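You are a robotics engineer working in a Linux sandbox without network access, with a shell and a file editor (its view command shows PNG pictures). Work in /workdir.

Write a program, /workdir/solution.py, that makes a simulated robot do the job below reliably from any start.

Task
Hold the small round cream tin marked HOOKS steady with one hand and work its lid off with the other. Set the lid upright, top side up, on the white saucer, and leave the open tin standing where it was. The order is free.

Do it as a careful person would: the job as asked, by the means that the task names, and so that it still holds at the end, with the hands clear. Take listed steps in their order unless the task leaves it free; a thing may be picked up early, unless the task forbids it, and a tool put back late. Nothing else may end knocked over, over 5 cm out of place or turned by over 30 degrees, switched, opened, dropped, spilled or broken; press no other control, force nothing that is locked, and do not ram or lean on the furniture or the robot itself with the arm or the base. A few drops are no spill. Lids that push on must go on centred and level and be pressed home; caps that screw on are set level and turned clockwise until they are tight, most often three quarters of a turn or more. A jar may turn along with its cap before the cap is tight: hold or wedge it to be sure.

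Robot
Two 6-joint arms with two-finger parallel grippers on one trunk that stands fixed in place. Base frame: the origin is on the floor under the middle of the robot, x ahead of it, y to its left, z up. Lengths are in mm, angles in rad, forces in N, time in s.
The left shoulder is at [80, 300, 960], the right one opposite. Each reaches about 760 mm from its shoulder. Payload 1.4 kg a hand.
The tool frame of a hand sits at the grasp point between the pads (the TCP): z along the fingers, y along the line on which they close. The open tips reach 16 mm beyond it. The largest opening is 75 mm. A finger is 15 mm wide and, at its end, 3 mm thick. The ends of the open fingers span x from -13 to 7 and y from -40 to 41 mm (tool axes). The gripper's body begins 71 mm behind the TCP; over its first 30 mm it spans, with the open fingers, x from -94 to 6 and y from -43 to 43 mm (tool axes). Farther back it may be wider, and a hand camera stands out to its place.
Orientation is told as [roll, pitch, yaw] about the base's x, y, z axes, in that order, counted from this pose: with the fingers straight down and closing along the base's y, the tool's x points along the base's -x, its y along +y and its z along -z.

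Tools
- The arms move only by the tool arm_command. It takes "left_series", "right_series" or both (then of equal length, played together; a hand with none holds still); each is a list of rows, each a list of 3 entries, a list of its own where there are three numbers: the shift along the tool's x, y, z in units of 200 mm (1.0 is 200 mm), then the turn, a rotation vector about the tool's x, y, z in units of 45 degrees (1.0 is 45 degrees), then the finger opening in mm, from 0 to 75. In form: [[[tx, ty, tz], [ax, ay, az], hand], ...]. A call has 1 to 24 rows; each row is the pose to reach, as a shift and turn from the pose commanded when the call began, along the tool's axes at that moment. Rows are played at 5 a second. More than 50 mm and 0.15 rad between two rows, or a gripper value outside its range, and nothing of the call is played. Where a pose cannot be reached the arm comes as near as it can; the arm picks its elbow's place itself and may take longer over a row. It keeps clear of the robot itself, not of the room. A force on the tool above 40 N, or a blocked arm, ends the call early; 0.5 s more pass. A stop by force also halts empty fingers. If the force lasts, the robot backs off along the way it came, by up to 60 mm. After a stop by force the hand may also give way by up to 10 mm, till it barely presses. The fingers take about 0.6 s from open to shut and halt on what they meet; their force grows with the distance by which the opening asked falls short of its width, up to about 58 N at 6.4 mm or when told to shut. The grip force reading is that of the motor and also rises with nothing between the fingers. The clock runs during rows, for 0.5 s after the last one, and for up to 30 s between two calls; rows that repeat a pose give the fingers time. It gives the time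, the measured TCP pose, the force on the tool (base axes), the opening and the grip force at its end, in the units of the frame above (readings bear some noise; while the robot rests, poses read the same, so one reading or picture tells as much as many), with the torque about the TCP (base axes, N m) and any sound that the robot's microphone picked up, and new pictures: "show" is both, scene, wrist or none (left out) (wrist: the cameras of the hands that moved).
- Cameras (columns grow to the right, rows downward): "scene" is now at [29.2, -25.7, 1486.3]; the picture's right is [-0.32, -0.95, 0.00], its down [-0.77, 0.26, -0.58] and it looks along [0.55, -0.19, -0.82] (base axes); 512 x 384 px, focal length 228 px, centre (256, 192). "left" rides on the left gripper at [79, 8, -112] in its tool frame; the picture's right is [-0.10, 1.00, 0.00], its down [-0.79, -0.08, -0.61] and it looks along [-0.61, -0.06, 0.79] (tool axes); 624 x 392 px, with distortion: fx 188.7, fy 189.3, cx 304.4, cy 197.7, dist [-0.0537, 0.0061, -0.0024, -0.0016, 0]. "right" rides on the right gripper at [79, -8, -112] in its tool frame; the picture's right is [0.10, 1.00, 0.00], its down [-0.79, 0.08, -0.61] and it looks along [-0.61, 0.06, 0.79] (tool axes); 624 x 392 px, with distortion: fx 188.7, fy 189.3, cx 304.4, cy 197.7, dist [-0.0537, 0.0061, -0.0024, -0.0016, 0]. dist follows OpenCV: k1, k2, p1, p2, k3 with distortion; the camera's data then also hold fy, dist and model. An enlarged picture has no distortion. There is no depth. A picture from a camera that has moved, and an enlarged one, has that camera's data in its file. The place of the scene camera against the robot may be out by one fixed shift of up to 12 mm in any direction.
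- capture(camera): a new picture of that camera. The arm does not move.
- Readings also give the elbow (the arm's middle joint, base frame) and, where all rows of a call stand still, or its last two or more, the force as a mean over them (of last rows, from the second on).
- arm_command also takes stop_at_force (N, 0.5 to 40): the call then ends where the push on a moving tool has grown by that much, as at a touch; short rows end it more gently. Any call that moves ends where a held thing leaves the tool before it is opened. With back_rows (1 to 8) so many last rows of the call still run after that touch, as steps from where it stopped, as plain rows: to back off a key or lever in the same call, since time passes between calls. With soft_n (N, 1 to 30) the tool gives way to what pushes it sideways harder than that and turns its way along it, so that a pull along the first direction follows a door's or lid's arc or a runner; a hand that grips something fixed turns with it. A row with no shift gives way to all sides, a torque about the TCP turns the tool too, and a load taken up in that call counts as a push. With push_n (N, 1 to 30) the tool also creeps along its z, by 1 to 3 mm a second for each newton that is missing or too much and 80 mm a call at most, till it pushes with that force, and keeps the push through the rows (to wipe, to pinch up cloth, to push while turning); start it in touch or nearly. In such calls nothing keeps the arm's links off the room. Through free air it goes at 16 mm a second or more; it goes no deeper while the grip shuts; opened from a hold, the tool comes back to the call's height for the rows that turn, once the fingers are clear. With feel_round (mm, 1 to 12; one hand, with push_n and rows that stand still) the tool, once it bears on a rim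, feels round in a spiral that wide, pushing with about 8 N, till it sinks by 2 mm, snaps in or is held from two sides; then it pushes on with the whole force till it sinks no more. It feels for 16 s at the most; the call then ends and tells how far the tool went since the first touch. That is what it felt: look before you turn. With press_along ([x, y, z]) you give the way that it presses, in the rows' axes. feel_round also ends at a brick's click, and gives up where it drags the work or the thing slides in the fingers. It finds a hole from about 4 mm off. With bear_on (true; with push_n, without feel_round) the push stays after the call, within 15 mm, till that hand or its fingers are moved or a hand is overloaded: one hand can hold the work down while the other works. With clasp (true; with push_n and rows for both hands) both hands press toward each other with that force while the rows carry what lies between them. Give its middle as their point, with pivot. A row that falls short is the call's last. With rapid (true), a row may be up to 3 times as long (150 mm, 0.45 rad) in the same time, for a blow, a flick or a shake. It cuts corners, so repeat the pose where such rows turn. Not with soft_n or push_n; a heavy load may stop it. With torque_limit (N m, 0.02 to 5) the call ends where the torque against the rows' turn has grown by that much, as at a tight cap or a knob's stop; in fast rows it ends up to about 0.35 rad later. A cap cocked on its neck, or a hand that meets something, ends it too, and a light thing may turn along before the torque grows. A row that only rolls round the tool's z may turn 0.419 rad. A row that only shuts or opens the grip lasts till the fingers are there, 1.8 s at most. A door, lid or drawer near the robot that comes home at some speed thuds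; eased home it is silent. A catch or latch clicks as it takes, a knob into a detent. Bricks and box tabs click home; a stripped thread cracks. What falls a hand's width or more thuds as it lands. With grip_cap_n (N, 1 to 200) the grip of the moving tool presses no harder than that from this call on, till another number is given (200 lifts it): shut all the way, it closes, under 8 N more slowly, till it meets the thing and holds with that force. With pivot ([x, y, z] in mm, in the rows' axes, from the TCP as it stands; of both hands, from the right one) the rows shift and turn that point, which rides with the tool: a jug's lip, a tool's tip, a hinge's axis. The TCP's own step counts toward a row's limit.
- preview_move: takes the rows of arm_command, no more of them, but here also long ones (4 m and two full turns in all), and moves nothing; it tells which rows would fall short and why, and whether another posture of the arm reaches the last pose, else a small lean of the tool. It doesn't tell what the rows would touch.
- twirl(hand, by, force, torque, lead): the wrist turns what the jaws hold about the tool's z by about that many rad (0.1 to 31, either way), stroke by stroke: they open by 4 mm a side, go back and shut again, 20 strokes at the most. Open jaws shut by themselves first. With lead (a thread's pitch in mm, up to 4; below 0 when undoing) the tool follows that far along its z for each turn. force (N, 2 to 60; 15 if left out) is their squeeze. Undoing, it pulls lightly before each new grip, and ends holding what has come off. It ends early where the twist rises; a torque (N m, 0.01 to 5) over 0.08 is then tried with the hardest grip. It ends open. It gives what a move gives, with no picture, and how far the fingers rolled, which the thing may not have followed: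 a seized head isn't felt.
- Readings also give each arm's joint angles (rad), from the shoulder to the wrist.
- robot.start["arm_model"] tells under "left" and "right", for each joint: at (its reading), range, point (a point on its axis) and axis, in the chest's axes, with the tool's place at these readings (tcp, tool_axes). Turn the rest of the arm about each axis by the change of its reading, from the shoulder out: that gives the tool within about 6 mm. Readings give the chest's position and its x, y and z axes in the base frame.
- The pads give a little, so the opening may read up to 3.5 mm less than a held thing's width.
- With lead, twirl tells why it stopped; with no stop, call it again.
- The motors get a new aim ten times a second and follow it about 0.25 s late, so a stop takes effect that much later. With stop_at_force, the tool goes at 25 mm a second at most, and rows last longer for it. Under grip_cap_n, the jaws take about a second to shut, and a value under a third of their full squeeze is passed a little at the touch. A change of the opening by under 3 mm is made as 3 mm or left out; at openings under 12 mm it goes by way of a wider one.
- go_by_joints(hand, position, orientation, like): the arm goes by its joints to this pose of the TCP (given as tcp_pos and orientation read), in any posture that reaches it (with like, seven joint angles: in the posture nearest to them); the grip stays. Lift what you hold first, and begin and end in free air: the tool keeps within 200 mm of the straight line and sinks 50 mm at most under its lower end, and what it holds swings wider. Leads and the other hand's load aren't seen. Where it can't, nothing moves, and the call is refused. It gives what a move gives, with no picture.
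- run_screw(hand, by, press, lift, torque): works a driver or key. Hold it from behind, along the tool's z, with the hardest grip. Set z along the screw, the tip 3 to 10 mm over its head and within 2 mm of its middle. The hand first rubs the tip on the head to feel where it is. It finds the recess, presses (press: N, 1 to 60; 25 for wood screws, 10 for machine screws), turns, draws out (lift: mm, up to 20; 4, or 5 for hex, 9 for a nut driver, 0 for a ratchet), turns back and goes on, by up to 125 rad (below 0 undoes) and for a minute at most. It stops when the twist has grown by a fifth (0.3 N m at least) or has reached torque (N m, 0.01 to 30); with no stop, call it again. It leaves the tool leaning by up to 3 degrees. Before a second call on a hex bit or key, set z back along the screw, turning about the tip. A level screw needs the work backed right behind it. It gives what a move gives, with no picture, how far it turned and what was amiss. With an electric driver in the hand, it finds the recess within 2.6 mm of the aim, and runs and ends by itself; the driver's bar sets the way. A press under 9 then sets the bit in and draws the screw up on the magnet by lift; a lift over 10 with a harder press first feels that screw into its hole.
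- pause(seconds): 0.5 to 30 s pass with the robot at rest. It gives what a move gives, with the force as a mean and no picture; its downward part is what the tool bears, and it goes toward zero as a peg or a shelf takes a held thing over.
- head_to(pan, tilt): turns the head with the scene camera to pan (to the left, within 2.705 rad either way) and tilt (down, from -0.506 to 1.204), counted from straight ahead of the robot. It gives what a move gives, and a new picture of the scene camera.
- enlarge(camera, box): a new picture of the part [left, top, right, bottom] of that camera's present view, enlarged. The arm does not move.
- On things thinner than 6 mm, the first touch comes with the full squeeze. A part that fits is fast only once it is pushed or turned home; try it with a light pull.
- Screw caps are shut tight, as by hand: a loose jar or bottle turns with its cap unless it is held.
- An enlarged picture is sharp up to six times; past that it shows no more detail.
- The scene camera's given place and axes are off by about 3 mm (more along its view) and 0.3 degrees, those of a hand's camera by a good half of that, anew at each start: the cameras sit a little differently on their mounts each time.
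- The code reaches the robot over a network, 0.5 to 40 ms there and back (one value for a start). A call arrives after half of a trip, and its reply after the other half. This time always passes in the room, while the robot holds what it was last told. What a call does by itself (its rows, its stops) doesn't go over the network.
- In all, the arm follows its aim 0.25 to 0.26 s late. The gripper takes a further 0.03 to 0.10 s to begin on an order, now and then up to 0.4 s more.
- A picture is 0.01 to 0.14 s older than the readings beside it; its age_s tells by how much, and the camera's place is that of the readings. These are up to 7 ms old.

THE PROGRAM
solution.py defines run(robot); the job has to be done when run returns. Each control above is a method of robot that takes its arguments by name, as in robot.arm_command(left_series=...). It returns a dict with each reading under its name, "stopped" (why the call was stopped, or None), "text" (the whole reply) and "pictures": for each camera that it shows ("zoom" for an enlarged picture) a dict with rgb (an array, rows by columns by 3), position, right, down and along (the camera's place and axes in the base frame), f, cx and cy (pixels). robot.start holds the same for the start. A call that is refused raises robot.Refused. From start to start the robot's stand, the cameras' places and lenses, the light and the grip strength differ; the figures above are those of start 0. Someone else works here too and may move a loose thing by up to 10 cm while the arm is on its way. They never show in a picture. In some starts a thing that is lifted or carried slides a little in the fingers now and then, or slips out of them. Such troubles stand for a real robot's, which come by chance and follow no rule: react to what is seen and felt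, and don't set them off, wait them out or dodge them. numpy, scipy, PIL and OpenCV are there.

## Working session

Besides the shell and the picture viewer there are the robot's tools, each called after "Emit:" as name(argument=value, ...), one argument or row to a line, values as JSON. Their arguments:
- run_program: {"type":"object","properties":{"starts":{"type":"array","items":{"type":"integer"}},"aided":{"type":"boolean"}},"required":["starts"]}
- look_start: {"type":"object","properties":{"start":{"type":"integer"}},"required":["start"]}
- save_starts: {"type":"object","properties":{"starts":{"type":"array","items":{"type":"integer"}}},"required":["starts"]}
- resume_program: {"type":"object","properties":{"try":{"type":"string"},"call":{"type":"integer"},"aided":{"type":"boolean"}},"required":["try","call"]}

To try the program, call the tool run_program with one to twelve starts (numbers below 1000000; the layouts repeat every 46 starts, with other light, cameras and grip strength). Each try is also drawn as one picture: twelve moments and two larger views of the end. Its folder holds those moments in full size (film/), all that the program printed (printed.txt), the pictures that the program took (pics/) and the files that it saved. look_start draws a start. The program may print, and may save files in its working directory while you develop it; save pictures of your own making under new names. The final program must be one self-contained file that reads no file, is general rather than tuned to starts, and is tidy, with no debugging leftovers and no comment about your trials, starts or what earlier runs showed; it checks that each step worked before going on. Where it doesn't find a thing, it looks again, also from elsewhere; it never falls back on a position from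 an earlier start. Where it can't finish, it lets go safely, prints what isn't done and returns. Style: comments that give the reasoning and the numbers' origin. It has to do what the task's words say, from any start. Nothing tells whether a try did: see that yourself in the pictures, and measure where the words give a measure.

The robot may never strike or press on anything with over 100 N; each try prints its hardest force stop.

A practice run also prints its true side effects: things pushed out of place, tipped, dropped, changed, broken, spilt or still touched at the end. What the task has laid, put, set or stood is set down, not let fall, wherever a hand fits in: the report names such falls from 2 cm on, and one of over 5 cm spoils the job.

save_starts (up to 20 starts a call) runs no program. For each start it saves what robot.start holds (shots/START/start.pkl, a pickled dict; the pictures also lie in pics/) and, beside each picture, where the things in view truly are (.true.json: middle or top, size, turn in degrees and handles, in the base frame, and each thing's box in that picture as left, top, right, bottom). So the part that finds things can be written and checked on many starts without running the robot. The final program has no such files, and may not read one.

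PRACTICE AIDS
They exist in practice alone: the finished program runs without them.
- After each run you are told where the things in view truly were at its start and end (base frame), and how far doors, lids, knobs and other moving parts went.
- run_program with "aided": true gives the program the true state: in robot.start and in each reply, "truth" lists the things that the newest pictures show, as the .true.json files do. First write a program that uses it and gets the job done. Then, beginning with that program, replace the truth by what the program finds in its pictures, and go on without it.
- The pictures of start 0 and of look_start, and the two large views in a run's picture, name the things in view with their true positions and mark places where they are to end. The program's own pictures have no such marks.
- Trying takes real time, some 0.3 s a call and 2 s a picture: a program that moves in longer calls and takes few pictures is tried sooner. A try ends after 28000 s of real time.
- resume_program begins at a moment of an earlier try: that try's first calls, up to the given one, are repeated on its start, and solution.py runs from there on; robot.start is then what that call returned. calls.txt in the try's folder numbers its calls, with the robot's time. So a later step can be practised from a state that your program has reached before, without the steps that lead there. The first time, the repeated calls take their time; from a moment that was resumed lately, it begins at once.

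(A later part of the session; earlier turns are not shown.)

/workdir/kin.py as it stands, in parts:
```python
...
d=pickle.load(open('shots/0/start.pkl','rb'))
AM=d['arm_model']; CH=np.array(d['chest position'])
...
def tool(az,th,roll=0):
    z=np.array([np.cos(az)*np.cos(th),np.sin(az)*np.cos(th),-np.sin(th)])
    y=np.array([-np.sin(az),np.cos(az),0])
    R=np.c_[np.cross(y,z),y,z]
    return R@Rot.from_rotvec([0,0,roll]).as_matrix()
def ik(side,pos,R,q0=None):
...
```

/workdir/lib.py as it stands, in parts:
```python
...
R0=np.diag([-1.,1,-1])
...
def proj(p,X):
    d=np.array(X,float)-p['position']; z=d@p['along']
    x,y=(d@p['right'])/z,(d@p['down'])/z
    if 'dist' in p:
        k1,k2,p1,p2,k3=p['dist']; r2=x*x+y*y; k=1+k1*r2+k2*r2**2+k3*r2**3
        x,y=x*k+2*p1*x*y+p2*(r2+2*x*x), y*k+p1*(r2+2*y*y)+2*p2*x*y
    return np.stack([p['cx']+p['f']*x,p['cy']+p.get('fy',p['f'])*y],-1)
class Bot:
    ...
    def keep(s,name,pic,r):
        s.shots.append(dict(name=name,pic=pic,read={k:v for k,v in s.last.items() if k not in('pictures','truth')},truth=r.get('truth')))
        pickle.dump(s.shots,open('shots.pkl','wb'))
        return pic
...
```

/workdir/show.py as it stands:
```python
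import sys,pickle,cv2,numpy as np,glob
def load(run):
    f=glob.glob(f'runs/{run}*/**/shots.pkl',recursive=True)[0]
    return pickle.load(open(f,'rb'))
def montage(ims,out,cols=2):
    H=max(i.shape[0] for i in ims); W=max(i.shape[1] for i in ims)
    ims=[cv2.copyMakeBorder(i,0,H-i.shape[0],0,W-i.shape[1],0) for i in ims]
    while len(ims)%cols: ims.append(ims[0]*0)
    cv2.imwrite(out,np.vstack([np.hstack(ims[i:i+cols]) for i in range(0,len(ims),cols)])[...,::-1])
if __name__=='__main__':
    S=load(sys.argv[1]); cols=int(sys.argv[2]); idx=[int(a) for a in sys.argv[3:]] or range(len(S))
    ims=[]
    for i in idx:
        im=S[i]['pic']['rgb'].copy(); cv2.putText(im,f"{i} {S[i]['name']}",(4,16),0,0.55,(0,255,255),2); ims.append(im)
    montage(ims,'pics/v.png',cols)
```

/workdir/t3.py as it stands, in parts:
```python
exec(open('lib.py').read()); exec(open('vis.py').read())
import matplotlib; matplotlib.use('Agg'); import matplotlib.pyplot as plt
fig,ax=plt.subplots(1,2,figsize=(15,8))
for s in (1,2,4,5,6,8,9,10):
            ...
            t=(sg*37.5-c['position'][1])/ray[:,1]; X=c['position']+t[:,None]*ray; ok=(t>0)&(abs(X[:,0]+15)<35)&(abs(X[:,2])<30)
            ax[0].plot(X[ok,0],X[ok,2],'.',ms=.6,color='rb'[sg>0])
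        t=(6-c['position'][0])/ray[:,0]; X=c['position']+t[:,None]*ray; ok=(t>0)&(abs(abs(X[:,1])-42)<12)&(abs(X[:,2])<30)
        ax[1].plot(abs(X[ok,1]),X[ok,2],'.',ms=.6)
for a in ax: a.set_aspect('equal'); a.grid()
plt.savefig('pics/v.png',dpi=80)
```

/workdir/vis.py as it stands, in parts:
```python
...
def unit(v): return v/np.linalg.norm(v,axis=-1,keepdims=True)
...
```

View /workdir/pics/v.png

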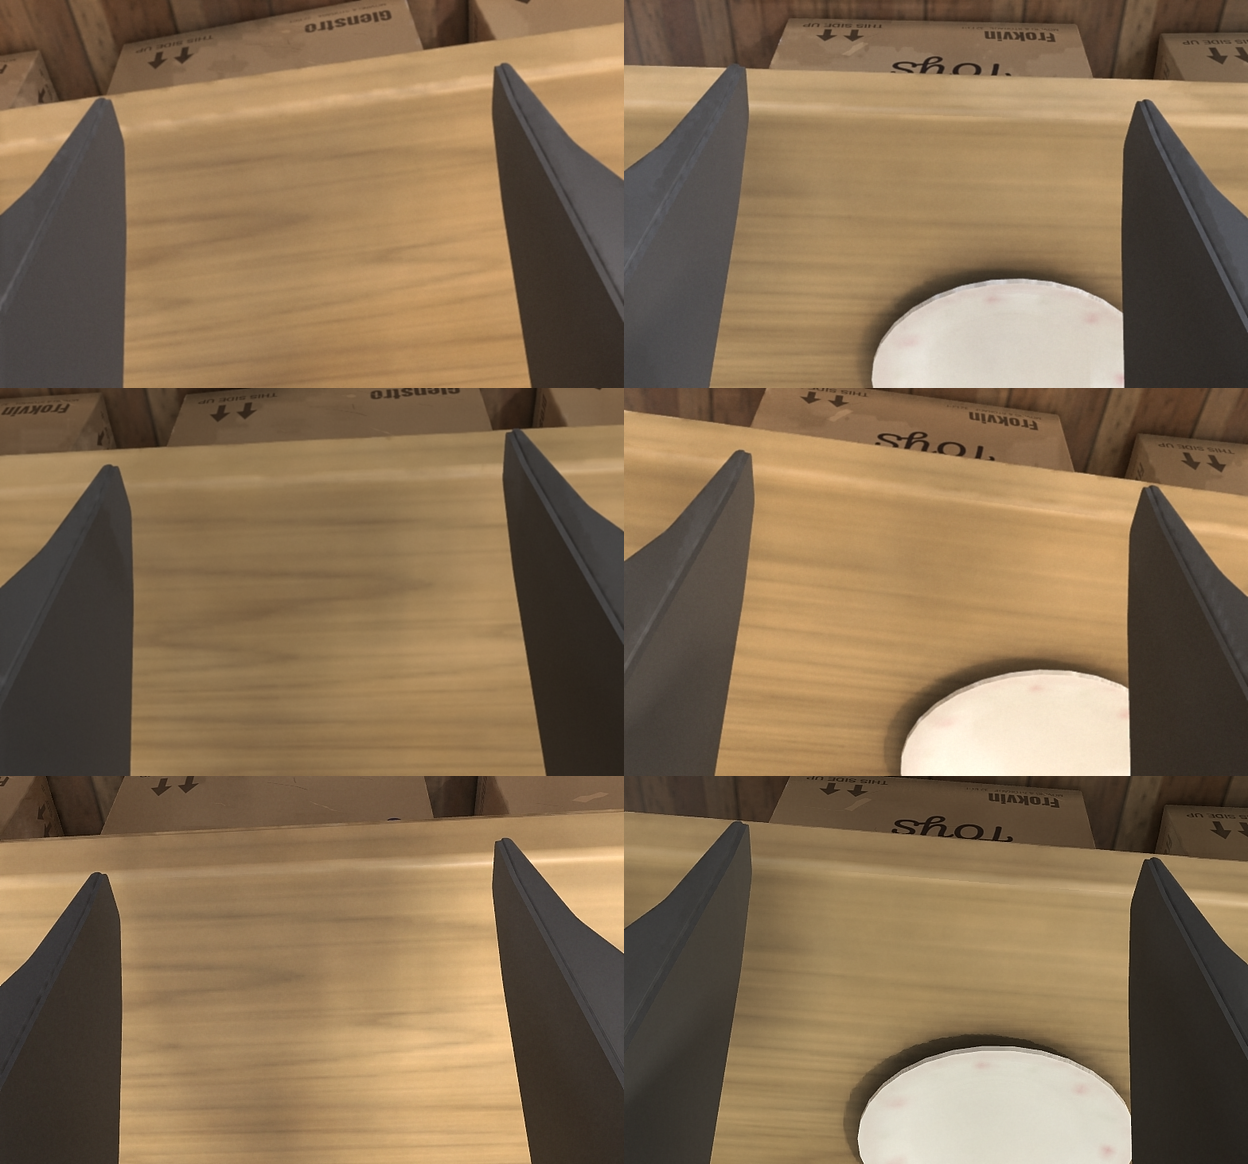

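```bash
cd /workdir && python3 - <<'E'
s=open('t3.py').read()
s=s.replace("import matplotlib; matplotlib.use('Agg'); import matplotlib.pyplot as plt\nfig,ax=plt.subplots(1,2,figsize=(15,8))","""im=np.full((700,1300,3),255,np.uint8)
def pl(x,z,ox,c):
    u=(ox+x*12).astype(int); v=(330-z*12).astype(int); k=(u>=0)&(u<1300)&(v>=0)&(v<700); im[v[k],u[k]]=c
for z in range(-30,30,5): cv2.line(im,(0,330-z*12),(1300,330-z*12),(220,220,220)); cv2.putText(im,str(z),(0,330-z*12),0,.4,(0,0,0))
for x in range(-50,25,5): cv2.line(im,(620+x*12,0),(620+x*12,700),(220,220,220)); cv2.putText(im,str(x),(620+x*12,12),0,.4,(0,0,0))
for x in range(35,60,5): cv2.line(im,(560+x*12,0),(560+x*12,700),(220,220,220)); cv2.putText(im,str(x),(560+x*12,12),0,.4,(0,0,0))""")
s=s.replace("ax[0].plot(X[ok,0],X[ok,2],'.',ms=.6,color='rb'[sg>0])","pl(X[ok,0],X[ok,2],620,(255,0,0) if sg>0 else (0,0,255))")
s=s.replace("ax[1].plot(abs(X[ok,1]),X[ok,2],'.',ms=.6)","pl(abs(X[ok,1]),X[ok,2],560,(0,100,0))")
s=s[:s.index("for a in ax")]+"cv2.imwrite('pics/v.png',im)\n"
open('t3.py','w').write(s)
E
python3 t3.py
```

```text
1 left [  79.6    8.2 -111.2] 75.0
1 right [  78.4   -7.3 -112.7] 75.0
2 left [  79.1    7.9 -111. ] 75.0
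2 right [  78.5   -7.2 -112.6] 75.0
4 left [  79.1    7.5 -111. ] 74.9
4 right [  79.8   -7.9 -112.4] 74.9
5 left [  79.6    7.4 -110.8] 75.0
5 right [  79.3   -7.  -112.3] 75.0
6 left [  79.6    7.4 -110.7] 75.0
6 right [  79.6   -7.4 -112.4] 75.0
8 left [  78.8    7.9 -111.4] 75.0
8 right [  78.8   -8.3 -112.3] 75.0
9 left [  78.6    7.4 -110.8] 75.0
9 right [  79.5   -8.3 -112.8] 75.0
10 left [  79.4    7.6 -111.4] 75.0
10 right [  79.3   -7.4 -112.5] 75.0
```

View /workdir/pics/v.png

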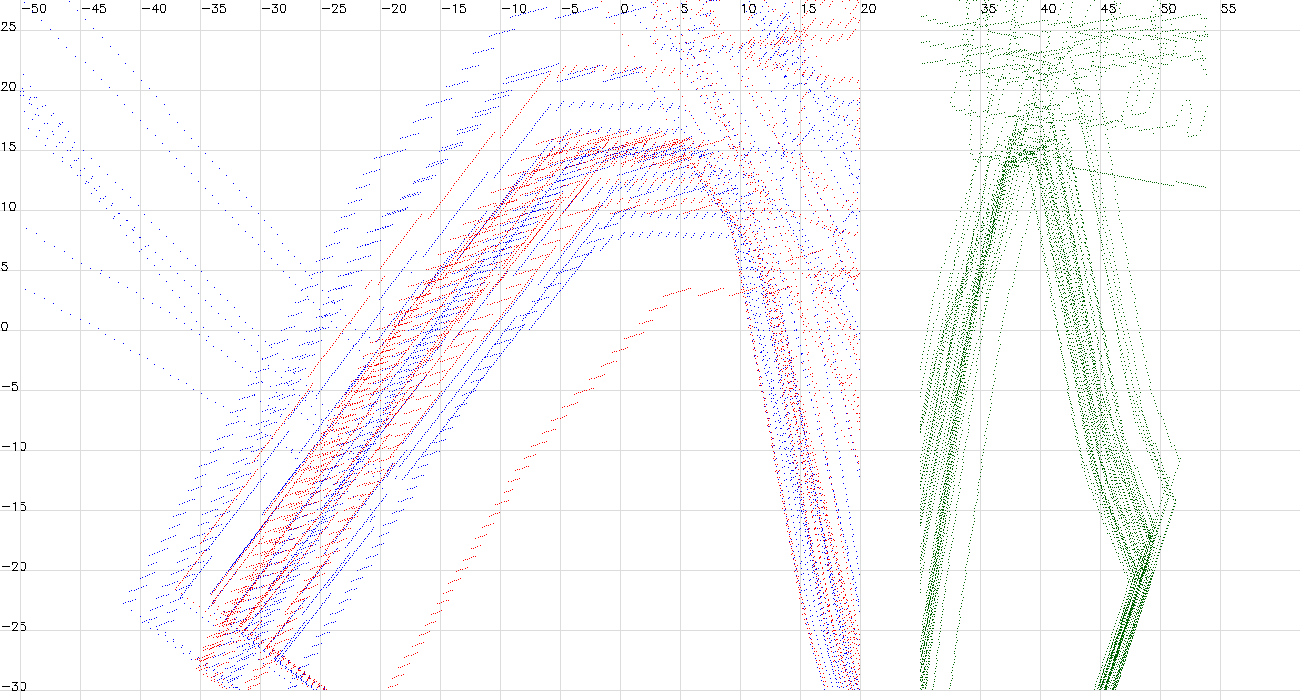

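```bash
cd /workdir && cat > t4.py <<'E'
exec(open('lib.py').read()); exec(open('vis.py').read())
from scipy.optimize import minimize
from show import montage
np.set_printoptions(precision=2)
D=[]
for s in (1,2,4,5,6,8,9,10):
    S=pickle.load(open(f'runs/012_start{s}/shots.pkl','rb'))
    for h,i in (('left',2),('right',3)):
        pic=S[i]['pic']; rd=S[i]['read']; p=np.array(rd[h+'_tcp_pos']); R=Rot.from_euler('xyz',rd[h+'_orientation']).as_matrix()@R0
        c=dict(pic); c.update({k:R.T@pic[k] for k in ('right','down','along')}); c['position']=R.T@(pic['position']-p)
        c['I']=cv2.GaussianBlur(np.log(pic['rgb'][...,:1].astype(np.float32)+12),(0,0),1.5)[...,None]; D.append(c)
def poly(q): return np.array([[6,q[0],0],[6,q[1],q[2]],[6,37.5,q[2]],[q[3],37.5,q[2]],[q[4],37.5,0]])
def pts(q):
    V=poly(q); t=np.linspace(.1,.9,8)[:,None,None]
    P=(V[:-1]+t*np.diff(V,axis=0)).reshape(-1,3); T=np.broadcast_to(unit(np.diff(V,axis=0)),(8,4,3)).reshape(-1,3)
    return np.r_[P,P*[1,-1,1]],np.r_[T,-T*[1,-1,1]]
def sc(c,q,sh):
    P,T=pts(q); t=unit(proj(c,P+.1*T)-proj(c,P)); n=t[:,::-1]*[1,-1]
    uv=proj(c,P+np.array(sh)[...,None,:])
    f=lambda uv: map_coordinates(c['I'][...,0],[uv[...,1]-.5,uv[...,0]-.5],order=1,mode='nearest')
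    return (f(uv+2*n)-f(uv-2*n)).mean(-1)
q=np.array([43,39.5,16,-5,-19.])
g=np.arange(-7,7.1,.7); G=np.stack(np.meshgrid(g,g,g),-1).reshape(-1,3)
SH=[]
for c in D:
    v=sc(c,q,G); SH.append(G[v.argmax()]); 
print(v.max(),v.min())
for it in range(5):
    SH=[minimize(lambda s:-sc(c,q,s),s0,method='Nelder-Mead',options=dict(initial_simplex=s0+.5*np.r_[np.zeros((1,3)),np.eye(3)],xatol=.02)).x for c,s0 in zip(D,SH)]
    q=minimize(lambda q:-np.mean([sc(c,q,s) for c,s in zip(D,SH)]),q,method='Nelder-Mead',options=dict(initial_simplex=q+.5*np.r_[np.zeros((1,5)),np.eye(5)],xatol=.02)).x
    print(q,np.mean([sc(c,q,s) for c,s in zip(D,SH)]),np.mean(SH,0),np.std(SH,0))
for c,s in zip(D,SH): print(s,sc(c,q,s).round(2),'along',(s@c['along']).round(1))
ims=[]
for c,s in list(zip(D,SH))[:6]:
    im=c['rgb'].copy()
    for u in proj(c,pts(q)[0]+s): cv2.circle(im,tuple(np.round(u-.5).astype(int)),1,(0,255,255),-1)
    ims.append(im[:250])
montage(ims,'pics/v.png',2)
E
python3 t4.py
```

```text
0.13154367 -0.548123
[ 42.83  39.33  15.99  -4.73 -18.9 ] 0.14400104 [ 3.21 -0.14  2.19] [2.76 5.42 4.62]
[ 42.68  39.19  15.98  -4.72 -19.41] 0.14511281 [ 3.3  -0.09  2.03] [2.72 5.35 4.58]
[ 42.67  39.18  15.98  -4.7  -19.67] 0.14576778 [ 3.41 -0.08  1.83] [2.72 5.32 4.58]
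[ 42.67  39.14  15.98  -4.7  -19.65] 0.14589575 [ 3.44 -0.08  1.79] [2.72 5.32 4.57]
[ 42.65  39.11  15.98  -4.7  -19.65] 0.14600116 [ 3.46 -0.08  1.75] [2.72 5.32 4.58]
[ 0.55 -6.87  8.35] 0.16 along 6.7
[-0.46 -5.29  6.74] 0.14 along 5.3
[-0.72  6.39  7.01] 0.13 along 5.6
[ 0.81 -4.59 -0.06] 0.14 along -0.8
[ 8.87 -5.64 -1.23] 0.15 along -6.0
[ 2.59 -5.4   4.02] 0.17 along 1.3
[ 7.22 -1.99 -0.29] 0.13 along -4.5
[ 2.11  7.05 -2.75] 0.14 along -3.0
[1.8  3.69 9.89] 0.17 along 6.5
[ 6.16  9.16 -3.09] 0.14 along -5.7
[ 3.98 -3.42 -3.63] 0.13 along -5.1
[6.32 1.96 3.67] 0.11 along -0.8
[2.59 5.59 6.5 ] 0.18 along 3.2
[ 3.81  5.42 -2.39] 0.16 along -3.9
[ 5.61 -3.96 -1.4 ] 0.14 along -4.3
[ 4.12 -3.37 -3.32] 0.14 along -5.3
```

View /workdir/pics/v.png

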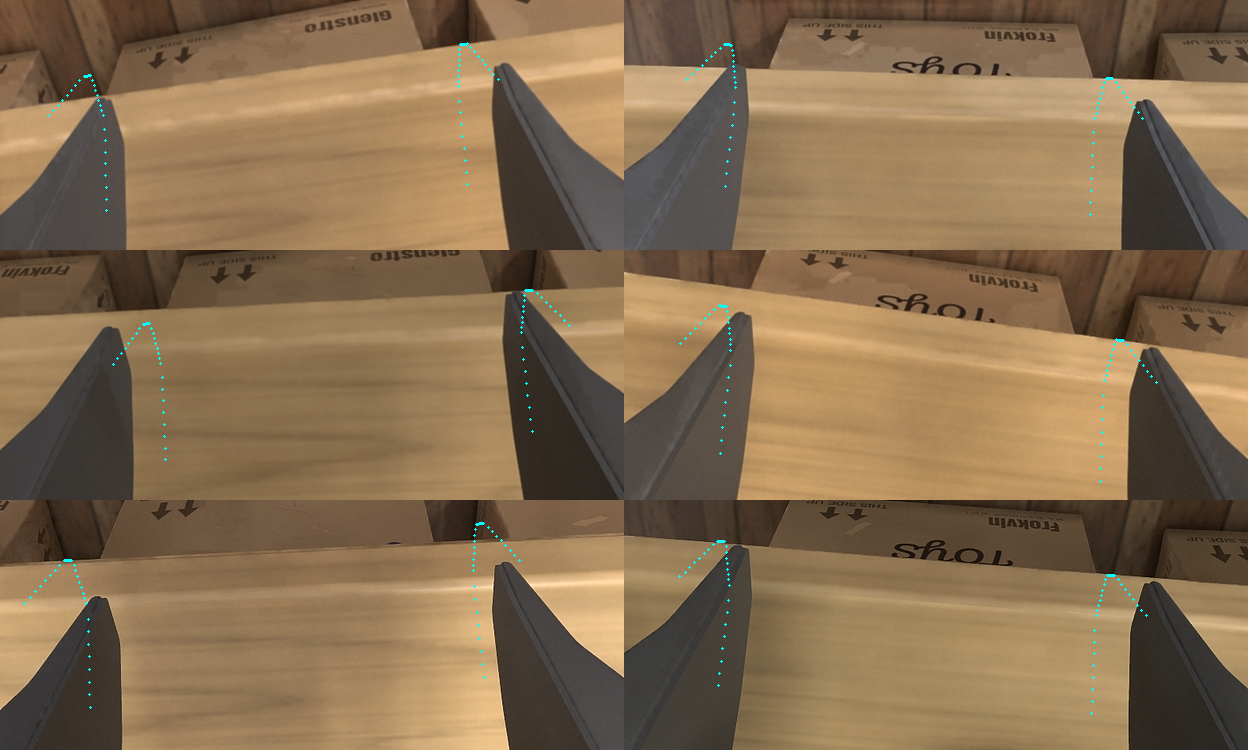

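```bash
cd /workdir && sed -i 's/return (f(uv+2\*n)-f(uv-2\*n))/return (f(uv-2*n)-f(uv+2*n))/; s/range(5):/range(8):/' t4.py && python3 t4.py
```

```text
0.548123 -0.13154367
[ 43.02  40.15  15.89  -5.62 -19.69] 0.56768954 [ 1.49 -0.23 -1.24] [1.44 0.99 1.93]
[ 43.07  40.23  15.89  -5.45 -19.58] 0.5730157 [ 1.39 -0.21 -1.14] [1.46 1.   1.93]
[ 43.11  40.27  15.89  -5.26 -19.43] 0.5752834 [ 1.33 -0.21 -1.06] [1.47 1.   1.93]
[ 43.15  40.31  15.89  -5.17 -19.37] 0.5765985 [ 1.27 -0.21 -0.99] [1.47 1.   1.92]
[ 43.18  40.33  15.88  -5.08 -19.33] 0.5773107 [ 1.23 -0.21 -0.95] [1.47 1.01 1.92]
[ 43.2   40.35  15.89  -5.03 -19.28] 0.5776738 [ 1.21 -0.21 -0.92] [1.47 1.01 1.92]
[ 43.21  40.37  15.89  -4.98 -19.24] 0.5778997 [ 1.19 -0.21 -0.9 ] [1.47 1.01 1.92]
[ 43.22  40.38  15.89  -4.97 -19.21] 0.57809436 [ 1.17 -0.21 -0.89] [1.47 1.01 1.93]
[-0.56 -1.35  0.57] 0.52 along 0.9
[ 0.32 -0.7  -2.32] 0.54 along -2.1
[1.95 1.39 1.57] 0.53 along -0.0
[ 0.85  0.38 -2.3 ] 0.61 along -2.3
[ 0.11 -1.57 -0.64] 0.73 along -0.5
[ 4.99  0.31 -1.95] 0.61 along -4.6
[ 2.17 -0.2  -1.03] 0.53 along -2.1
[ 2.09  0.77 -3.93] 0.52 along -4.3
[ 1.29 -1.7   3.05] 0.61 along 1.7
[ 1.72  1.16 -4.4 ] 0.62 along -4.5
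[-0.48  0.18 -0.85] 0.59 along -0.4
[-0.24 -0.11  0.68] 0.58 along 0.7
[-0.72  0.07  0.15] 0.58 along 0.6
[ 3.09 -2.23 -2.82] 0.5 along -4.2
[ 1.47 -0.01 -0.12] 0.56 along -1.0
[0.73 0.24 0.14] 0.62 along -0.3
```

View /workdir/pics/v.png

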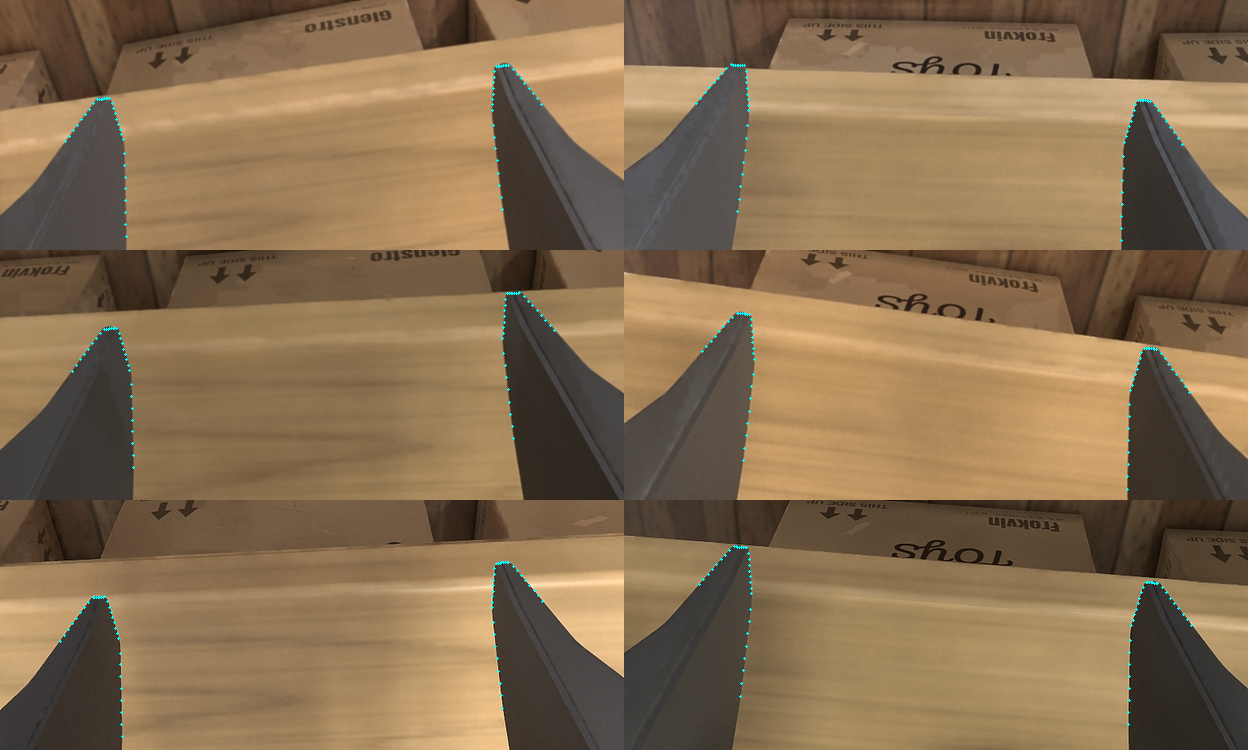

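```bash
cd /workdir && cat > t2.py <<'E'
from show import *
ims=[]
for s in (1,2,4,5,6,8):
    S=pickle.load(open(f'runs/012_start{s}/shots.pkl','rb'))
    ims+= [S[1]['pic']['rgb']]
montage(ims,'pics/v.png',3)
for t in S[0]['truth']: print(t)
E
python3 t2.py; cat kin.py; cat tab.py | head -40
```

```text
{'name': 'tin', 'centre': [670.0, -50.0, 886.0], 'size': [71.0, 71.0, 51.0], 'yaw': -90.0, 'tilt': 0, 'foot_top_z': [860.0, 911.0]}
{'name': 'pink-rimmed saucer', 'centre': [630.0, -250.0, 868.0], 'size': [139.0, 139.0, 16.0], 'yaw': -90.0, 'tilt': 0, 'foot_top_z': [860.0, 875.0]}
{'name': 'marker pen', 'centre': [780.0, -360.0, 869.0], 'size': [135.0, 20.0, 18.0], 'yaw': -82.0, 'tilt': 0, 'foot_top_z': [860.0, 878.0]}
{'name': 'tin lid', 'centre': [670.0, -50.0, 908.0], 'size': [78.0, 78.0, 13.0], 'yaw': -90.0, 'tilt': 0, 'foot_top_z': [902.0, 915.0]}
{'name': 'rabbit figurine', 'centre': [809.0, 421.0, 910.0], 'size': [63.0, 60.0, 100.0], 'yaw': 160.0, 'tilt': 0, 'foot_top_z': [860.0, 960.0]}
{'name': 'contents card', 'centre': [805.0, -220.0, 860.0], 'size': [130.0, 90.0, 1.0], 'yaw': -90.0, 'tilt': 0, 'foot_top_z': [860.0, 861.0]}
import numpy as np, pickle
from scipy.spatial.transform import Rotation as Rot
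from scipy.optimize import least_squares
d=pickle.load(open('shots/0/start.pkl','rb'))
AM=d['arm_model']; CH=np.array(d['chest position'])
def fk(side,q,pts=False):
    m=AM[side]; R=np.eye(3); t=np.zeros(3); P=[]
    for i in range(7):
        a=np.array(m['axis'][i]); p=np.array(m['point'][i])
        P.append(R@p+t+CH)
        if not a.any(): continue
        Ri=Rot.from_rotvec(a/np.linalg.norm(a)*(q[i]-m['at'][i])).as_matrix()
        t=R@(p-Ri@p)+t; R=R@Ri
    pos=R@np.array(m['tcp'])+t+CH; Rt=R@np.array(m['tool_axes']).T
    return (pos,Rt,P) if pts else (pos,Rt)
def tool(az,th,roll=0):
    z=np.array([np.cos(az)*np.cos(th),np.sin(az)*np.cos(th),-np.sin(th)])
    y=np.array([-np.sin(az),np.cos(az),0])
    R=np.c_[np.cross(y,z),y,z]
    return R@Rot.from_rotvec([0,0,roll]).as_matrix()
def ik(side,pos,R,q0=None):
    m=AM[side]; idx=[0,1,3,4,5,6]; rg=np.array(m['range'])[idx]
    def f(x):
        q=np.zeros(7); q[idx]=x; p,Rt=fk(side,q)
        return np.r_[p-pos,300*Rot.from_matrix(Rt@R.T).as_rotvec()]
    x0=np.array(m['at'] if q0 is None else q0)[idx]
    s=least_squares(f,x0,bounds=(rg[:,0],rg[:,1]))
    q=np.zeros(7); q[idx]=s.x
    return q,np.linalg.norm(s.fun)
if __name__=='__main__':
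    np.set_printoptions(precision=2,suppress=True,linewidth=150)
    for side,sy in (('left',300),('right',-300)):
        for y in (0,-50,-100):
            az=np.arctan2(y-sy,670-60)
            for back,z in ((20,895),(10,885),(22,915)):
                out=[]
                for th in range(20,70,5):
                    p=np.array([670,y,z])-back*np.array([np.cos(az),np.sin(az),0])
                    q,e=ik(side,p,tool(az,np.radians(th)))
                    out.append(f'{th}:{q[3]:.2f}' if e<1 else f'{th}:X{e:.0f}')
                print(side,y,back,z,round(np.degrees(az)),' '.join(out))
import json,glob,pickle,sys
for s in sorted(int(p.split('/')[1]) for p in glob.glob('shots/*')):
    T={}
    for c in ['scene','left','right']:
        for t in json.load(open(f'shots/{s}/pics/000_{c}.true.json'))['things']:
            T.setdefault(t['name'],t)
    d=pickle.load(open(f'shots/{s}/start.pkl','rb'))
    def g(n):
        return (T[n]['centre'],T[n]['size'],T[n]['yaw'],T[n]['foot_top_z']) if n in T else None
    sa=[n for n in T if 'saucer' in n]
    print(s,'tin',g('tin'),'lid',g('tin lid'),[(n,g(n)) for n in sa],d['head pan, tilt'],d['chest position'])
    print('      ',[(n,T[n]['centre']) for n in T if n not in ('tin','tin lid') and n not in sa])
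```

View /workdir/pics/v.png

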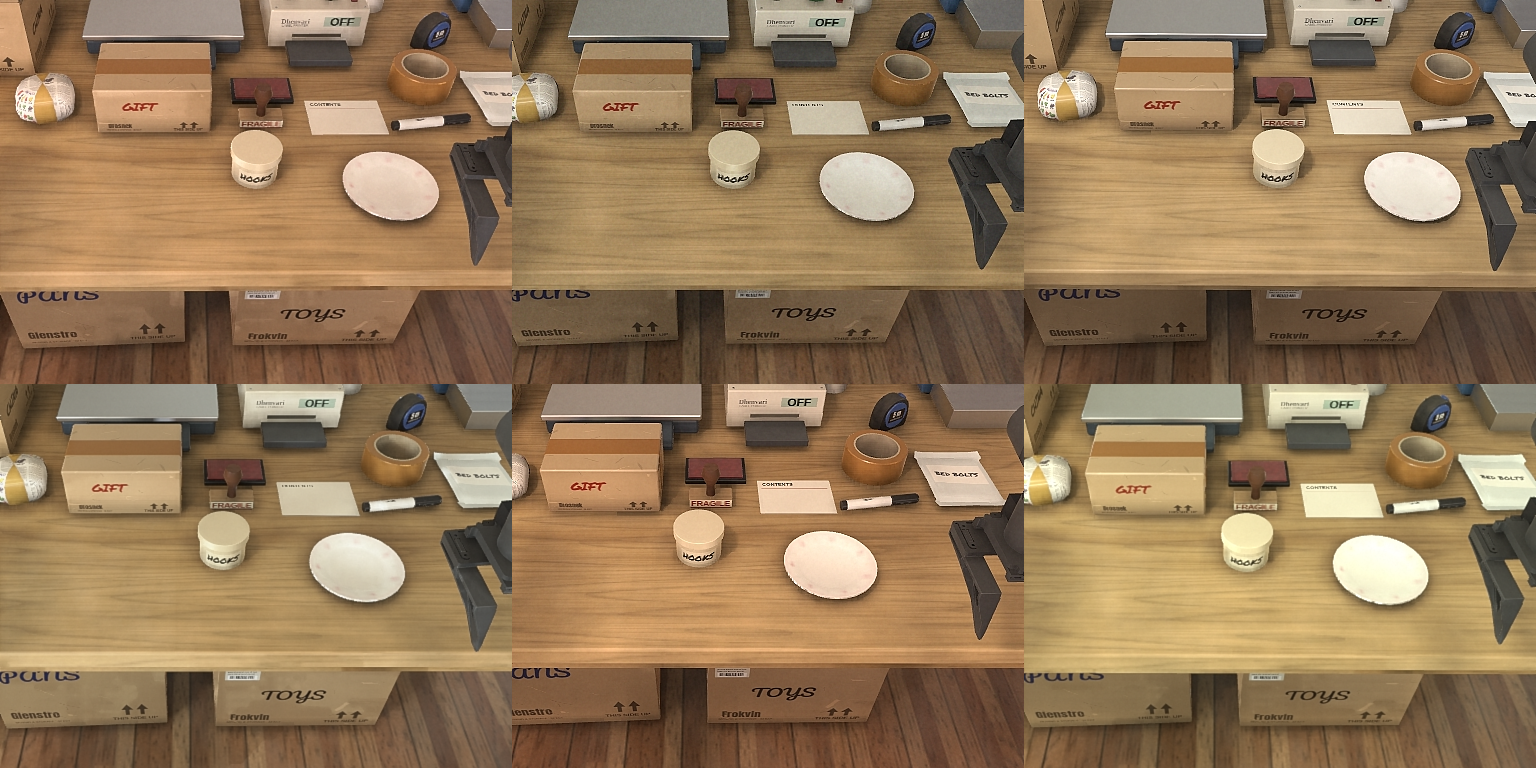

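```bash
cd /workdir && cat > t5.py <<'E'
from kin import *
np.set_printoptions(precision=2,suppress=True,linewidth=150)
print(AM['right']['range']); print(AM['right']['point'],AM['right']['axis'],AM['right']['tcp'])
for th in (26,30,34,38,42,46):
    R=tool(0,np.radians(th)); out=[]
    for hgt in (48,75):
        for x in range(640,800,4):
            q,e=ik('right',np.array([x-13,-300,860+hgt])-R@[-5,0,16],R)
            if e>.5: break
            ql=q
        out.append((x-4,ql))
    print(th,out)
for h,s in (('left',1),('right',-1)):
    print(ik(h,np.array([480,s*480,1000.]),tool(0,np.pi/2)))
p=d['pictures']['scene']
for uv in [(367,95),(375,175),(335,195),(0,235),(310,185)]:
    r=p['along']+(uv[0]-p['cx'])/p['f']*p['right']+(uv[1]-p['cy'])/p['f']*p['down']; print(uv,p['position']+r*(860-p['position'][2])/r[2])
import cv2
d2=pickle.load(open('runs/012_start2/shots.pkl','rb'))[0]['pic']
im=cv2.resize(d2['rgb'],None,fx=2,fy=2,interpolation=cv2.INTER_CUBIC)
for y in range(-800,900,100):
    X=np.array([560,y,860])-d2['position']; u=2*(d2['cx']+d2['f']*(X@d2['right'])/(X@d2['along'])); v=2*(d2['cy']+d2['f']*(X@d2['down'])/(X@d2['along']))
    cv2.circle(im,(int(u),int(v)),3,(0,255,255),-1); cv2.putText(im,str(y),(int(u)-12,int(v)-6),0,.4,(0,0,255))
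cv2.imwrite('pics/v.png',im[...,::-1])
E
python3 t5.py
```

```text
[[-2.58309, 3.01942], [-1.53589, 2.05949], [0.0, 0.0], [0.03491, 3.05433], [-1.53589, 1.53589], [0.03491, 3.10669], [-2.05949, 2.05949]]
[[60.0, -300.0, -40.9], [80.0, -299.9, 0.0], [80.0, -299.9, 0.0], [199.3, -299.3, 235.5], [441.3, -298.1, 164.4], [480.6, -297.9, 90.3], [441.1, -298.3, 55.1]] [[0.0, 0.0, 1.0], [-0.005, 1.0, 0.0], [0.0, 0.0, 0.0], [-0.005, 1.0, 0.0], [-0.005, 1.0, 0.0], [-1.0, -0.005, 0.0018], [-0.0018, -0.0067, -1.0]] [396.8, -299.6, -75.8]
26 [(792, array([-0.  ,  1.12,  0.  ,  0.76,  0.14,  1.57, -0.  ])), (792, array([-0.  ,  1.12,  0.  ,  0.66,  0.24,  1.57, -0.  ]))]
30 [(792, array([-0.  ,  1.24,  0.  ,  0.48,  0.38,  1.57, -0.  ])), (792, array([-0.  ,  1.24,  0.  ,  0.37,  0.49,  1.57, -0.  ]))]
34 [(784, array([-0.  ,  1.28,  0.  ,  0.35,  0.54,  1.57, -0.  ])), (776, array([-0.  ,  1.21,  0.  ,  0.38,  0.58,  1.57, -0.  ]))]
38 [(768, array([-0.  ,  1.25,  0.  ,  0.34,  0.64,  1.57, -0.  ])), (760, array([-0.  ,  1.21,  0.  ,  0.32,  0.7 ,  1.57, -0.  ]))]
42 [(752, array([-0.  ,  1.28,  0.  ,  0.24,  0.78,  1.57, -0.  ])), (740, array([-0.  ,  1.12,  0.  ,  0.44,  0.74,  1.57, -0.  ]))]
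46 [(732, array([-0.  ,  1.17,  0.  ,  0.4 ,  0.79,  1.57, -0.  ])), (724, array([-0.  ,  1.17,  0.  ,  0.29,  0.9 ,  1.57, -0.  ]))]
(array([-0.37,  0.8 ,  0.  ,  0.71,  1.54,  1.57, -0.37]), np.float64(44.75106446810189))
(array([-0.37,  0.8 ,  0.  ,  0.71,  1.54,  1.57, -0.37]), np.float64(44.87650038325576))
(367, 95) [ 821.06 -863.69  860.  ]
(375, 175) [ 383.21 -594.73  860.  ]
(335, 195) [ 352.95 -415.38  860.  ]
(0, 235) [547.67 602.18 860.  ]
(310, 185) [ 417.77 -355.28  860.  ]
```

View /workdir/pics/v.png

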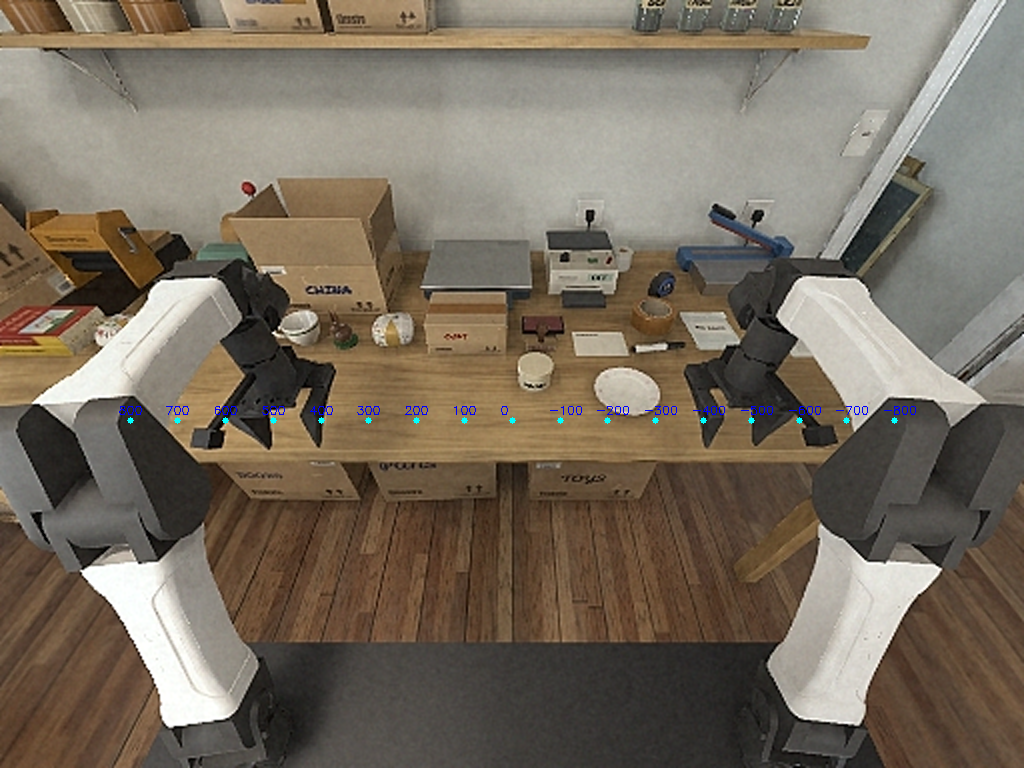

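```bash
cd /workdir && cat > t5.py <<'E'
from kin import *
np.set_printoptions(precision=2,suppress=True,linewidth=150)
r=np.radians
for h,s in (('left',1),('right',-1)): print(ik(h,np.array([480,s*470,1000.]),tool(r(22*s),r(70))))
for W in ((540,30),(560,30),(575,30),(560,0),(560,60)):
    print(W)
    for h,az,th,roll,tip,L in (('left',-90,52,180,[6,0,16],((7,17),(85,80),(7,-80))),('right',80,40,0,[-5,0,16],((13,48),(90,110),(13,200)))):
        for s,hg in L:
            R=tool(r(az),r(th),r(roll)); p=np.array([*W,860+hg])-s*np.array([np.cos(r(az)),np.sin(r(az)),0])-R@tip
            q0=np.array([0.2,1,0,.9,1.1,.95,1.8]) if h=='left' else None
            print('  ',h,s,hg,*ik(h,p,R,q0))
E
python3 t5.py
```

```text
(array([-0.38,  0.59,  0.  ,  0.97,  1.23,  1.57, -0.  ]), np.float64(2.8830022265513676e-13))
(array([-0.38,  0.6 ,  0.  ,  0.97,  1.23,  1.57, -0.  ]), np.float64(1.33845746721138e-13))
(540, 30)
   left 7 17 [0.23 0.94 0.   1.08 0.95 0.93 1.86] 1.3339804023867537e-13
   left 85 80 [0.07 0.89 0.   0.92 1.28 0.91 1.66] 4.491043881731034e-13
   left 7 -80 [0.23 1.1  0.   1.18 0.69 0.93 1.86] 2.24951045115099e-13
   right 13 48 [ 0.42  0.8   0.    1.12  0.64  0.88 -0.76] 4.298823651283762e-13
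   right 90 110 [ 0.28  0.63  0.    1.14  0.89  0.81 -0.92] 1.5179025399432382e-11
   right 13 200 [ 0.42  0.96  0.    0.24  1.31  0.89 -0.73] 16.216996382458426
(560, 30)
   left 7 17 [0.22 1.05 0.   0.87 1.05 0.93 1.85] 2.2896769566599775e-13
   left 85 80 [0.07 1.04 0.   0.65 1.41 0.91 1.66] 3.108315428758728e-13
   left 7 -80 [0.22 1.19 0.   1.   0.79 0.93 1.85] 2.8368485743391774e-13
   right 13 48 [ 0.4   0.9   0.    0.93  0.73  0.87 -0.78] 1.3242158516422498e-12
   right 90 110 [ 0.27  0.74  0.    0.96  0.97  0.81 -0.93] 2.8972894459991143e-13
   right 13 200 [ 0.41  0.98  0.    0.24  1.27  0.88 -0.73] 28.100925856407244
(575, 30)
   left 7 17 [0.21 1.17 0.   0.65 1.16 0.93 1.84] 5.580822885294104e-11
   left 85 80 [0.07 1.18 0.   0.36 1.54 0.91 1.66] 3.44590313456392
   left 7 -80 [0.21 1.28 0.   0.82 0.88 0.93 1.84] 2.47979948906927e-13
   right 13 48 [ 0.39  1.    0.    0.76  0.82  0.87 -0.79] 5.112730286079173e-13
   right 90 110 [ 0.26  0.83  0.    0.8   1.05  0.8  -0.94] 8.32824951815026e-14
   right 13 200 [ 0.4   0.99  0.    0.24  1.23  0.87 -0.73] 37.11594750632428
(560, 0)
   left 7 17 [0.28 1.08 0.   0.82 1.03 0.94 1.92] 5.711933118995829e-13
   left 85 80 [0.13 1.03 0.   0.66 1.36 0.91 1.73] 1.8649254017113222e-13
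   left 7 -80 [0.28 1.21 0.   0.95 0.77 0.94 1.92] 3.8877182759217175e-13
   right 13 48 [ 0.35  0.85  0.    1.02  0.73  0.85 -0.84] 2.291948447077847e-13
   right 90 110 [ 0.21  0.72  0.    0.99  1.01  0.78 -1.01] 1.938931487054004e-13
   right 13 200 [ 0.35  0.96  0.    0.24  1.33  0.85 -0.8 ] 23.410045250703487
(560, 60)
   left 7 17 [0.16 1.04 0.   0.9  1.08 0.92 1.77] 2.568949211773424e-13
   left 85 80 [0.01 1.06 0.   0.6  1.48 0.91 1.58] 1.6115125612413326e-13
   left 7 -80 [0.16 1.18 0.   1.02 0.82 0.92 1.77] 2.4563287548310637e-13
   right 13 48 [ 0.46  0.97  0.    0.82  0.74  0.9  -0.72] 1.0005548512442854e-13
   right 90 110 [ 0.33  0.77  0.    0.92  0.94  0.84 -0.86] 2.7283023998141097e-13
   right 13 200 [ 0.46  0.99  0.    0.24  1.2   0.91 -0.67] 34.06490626730202
```

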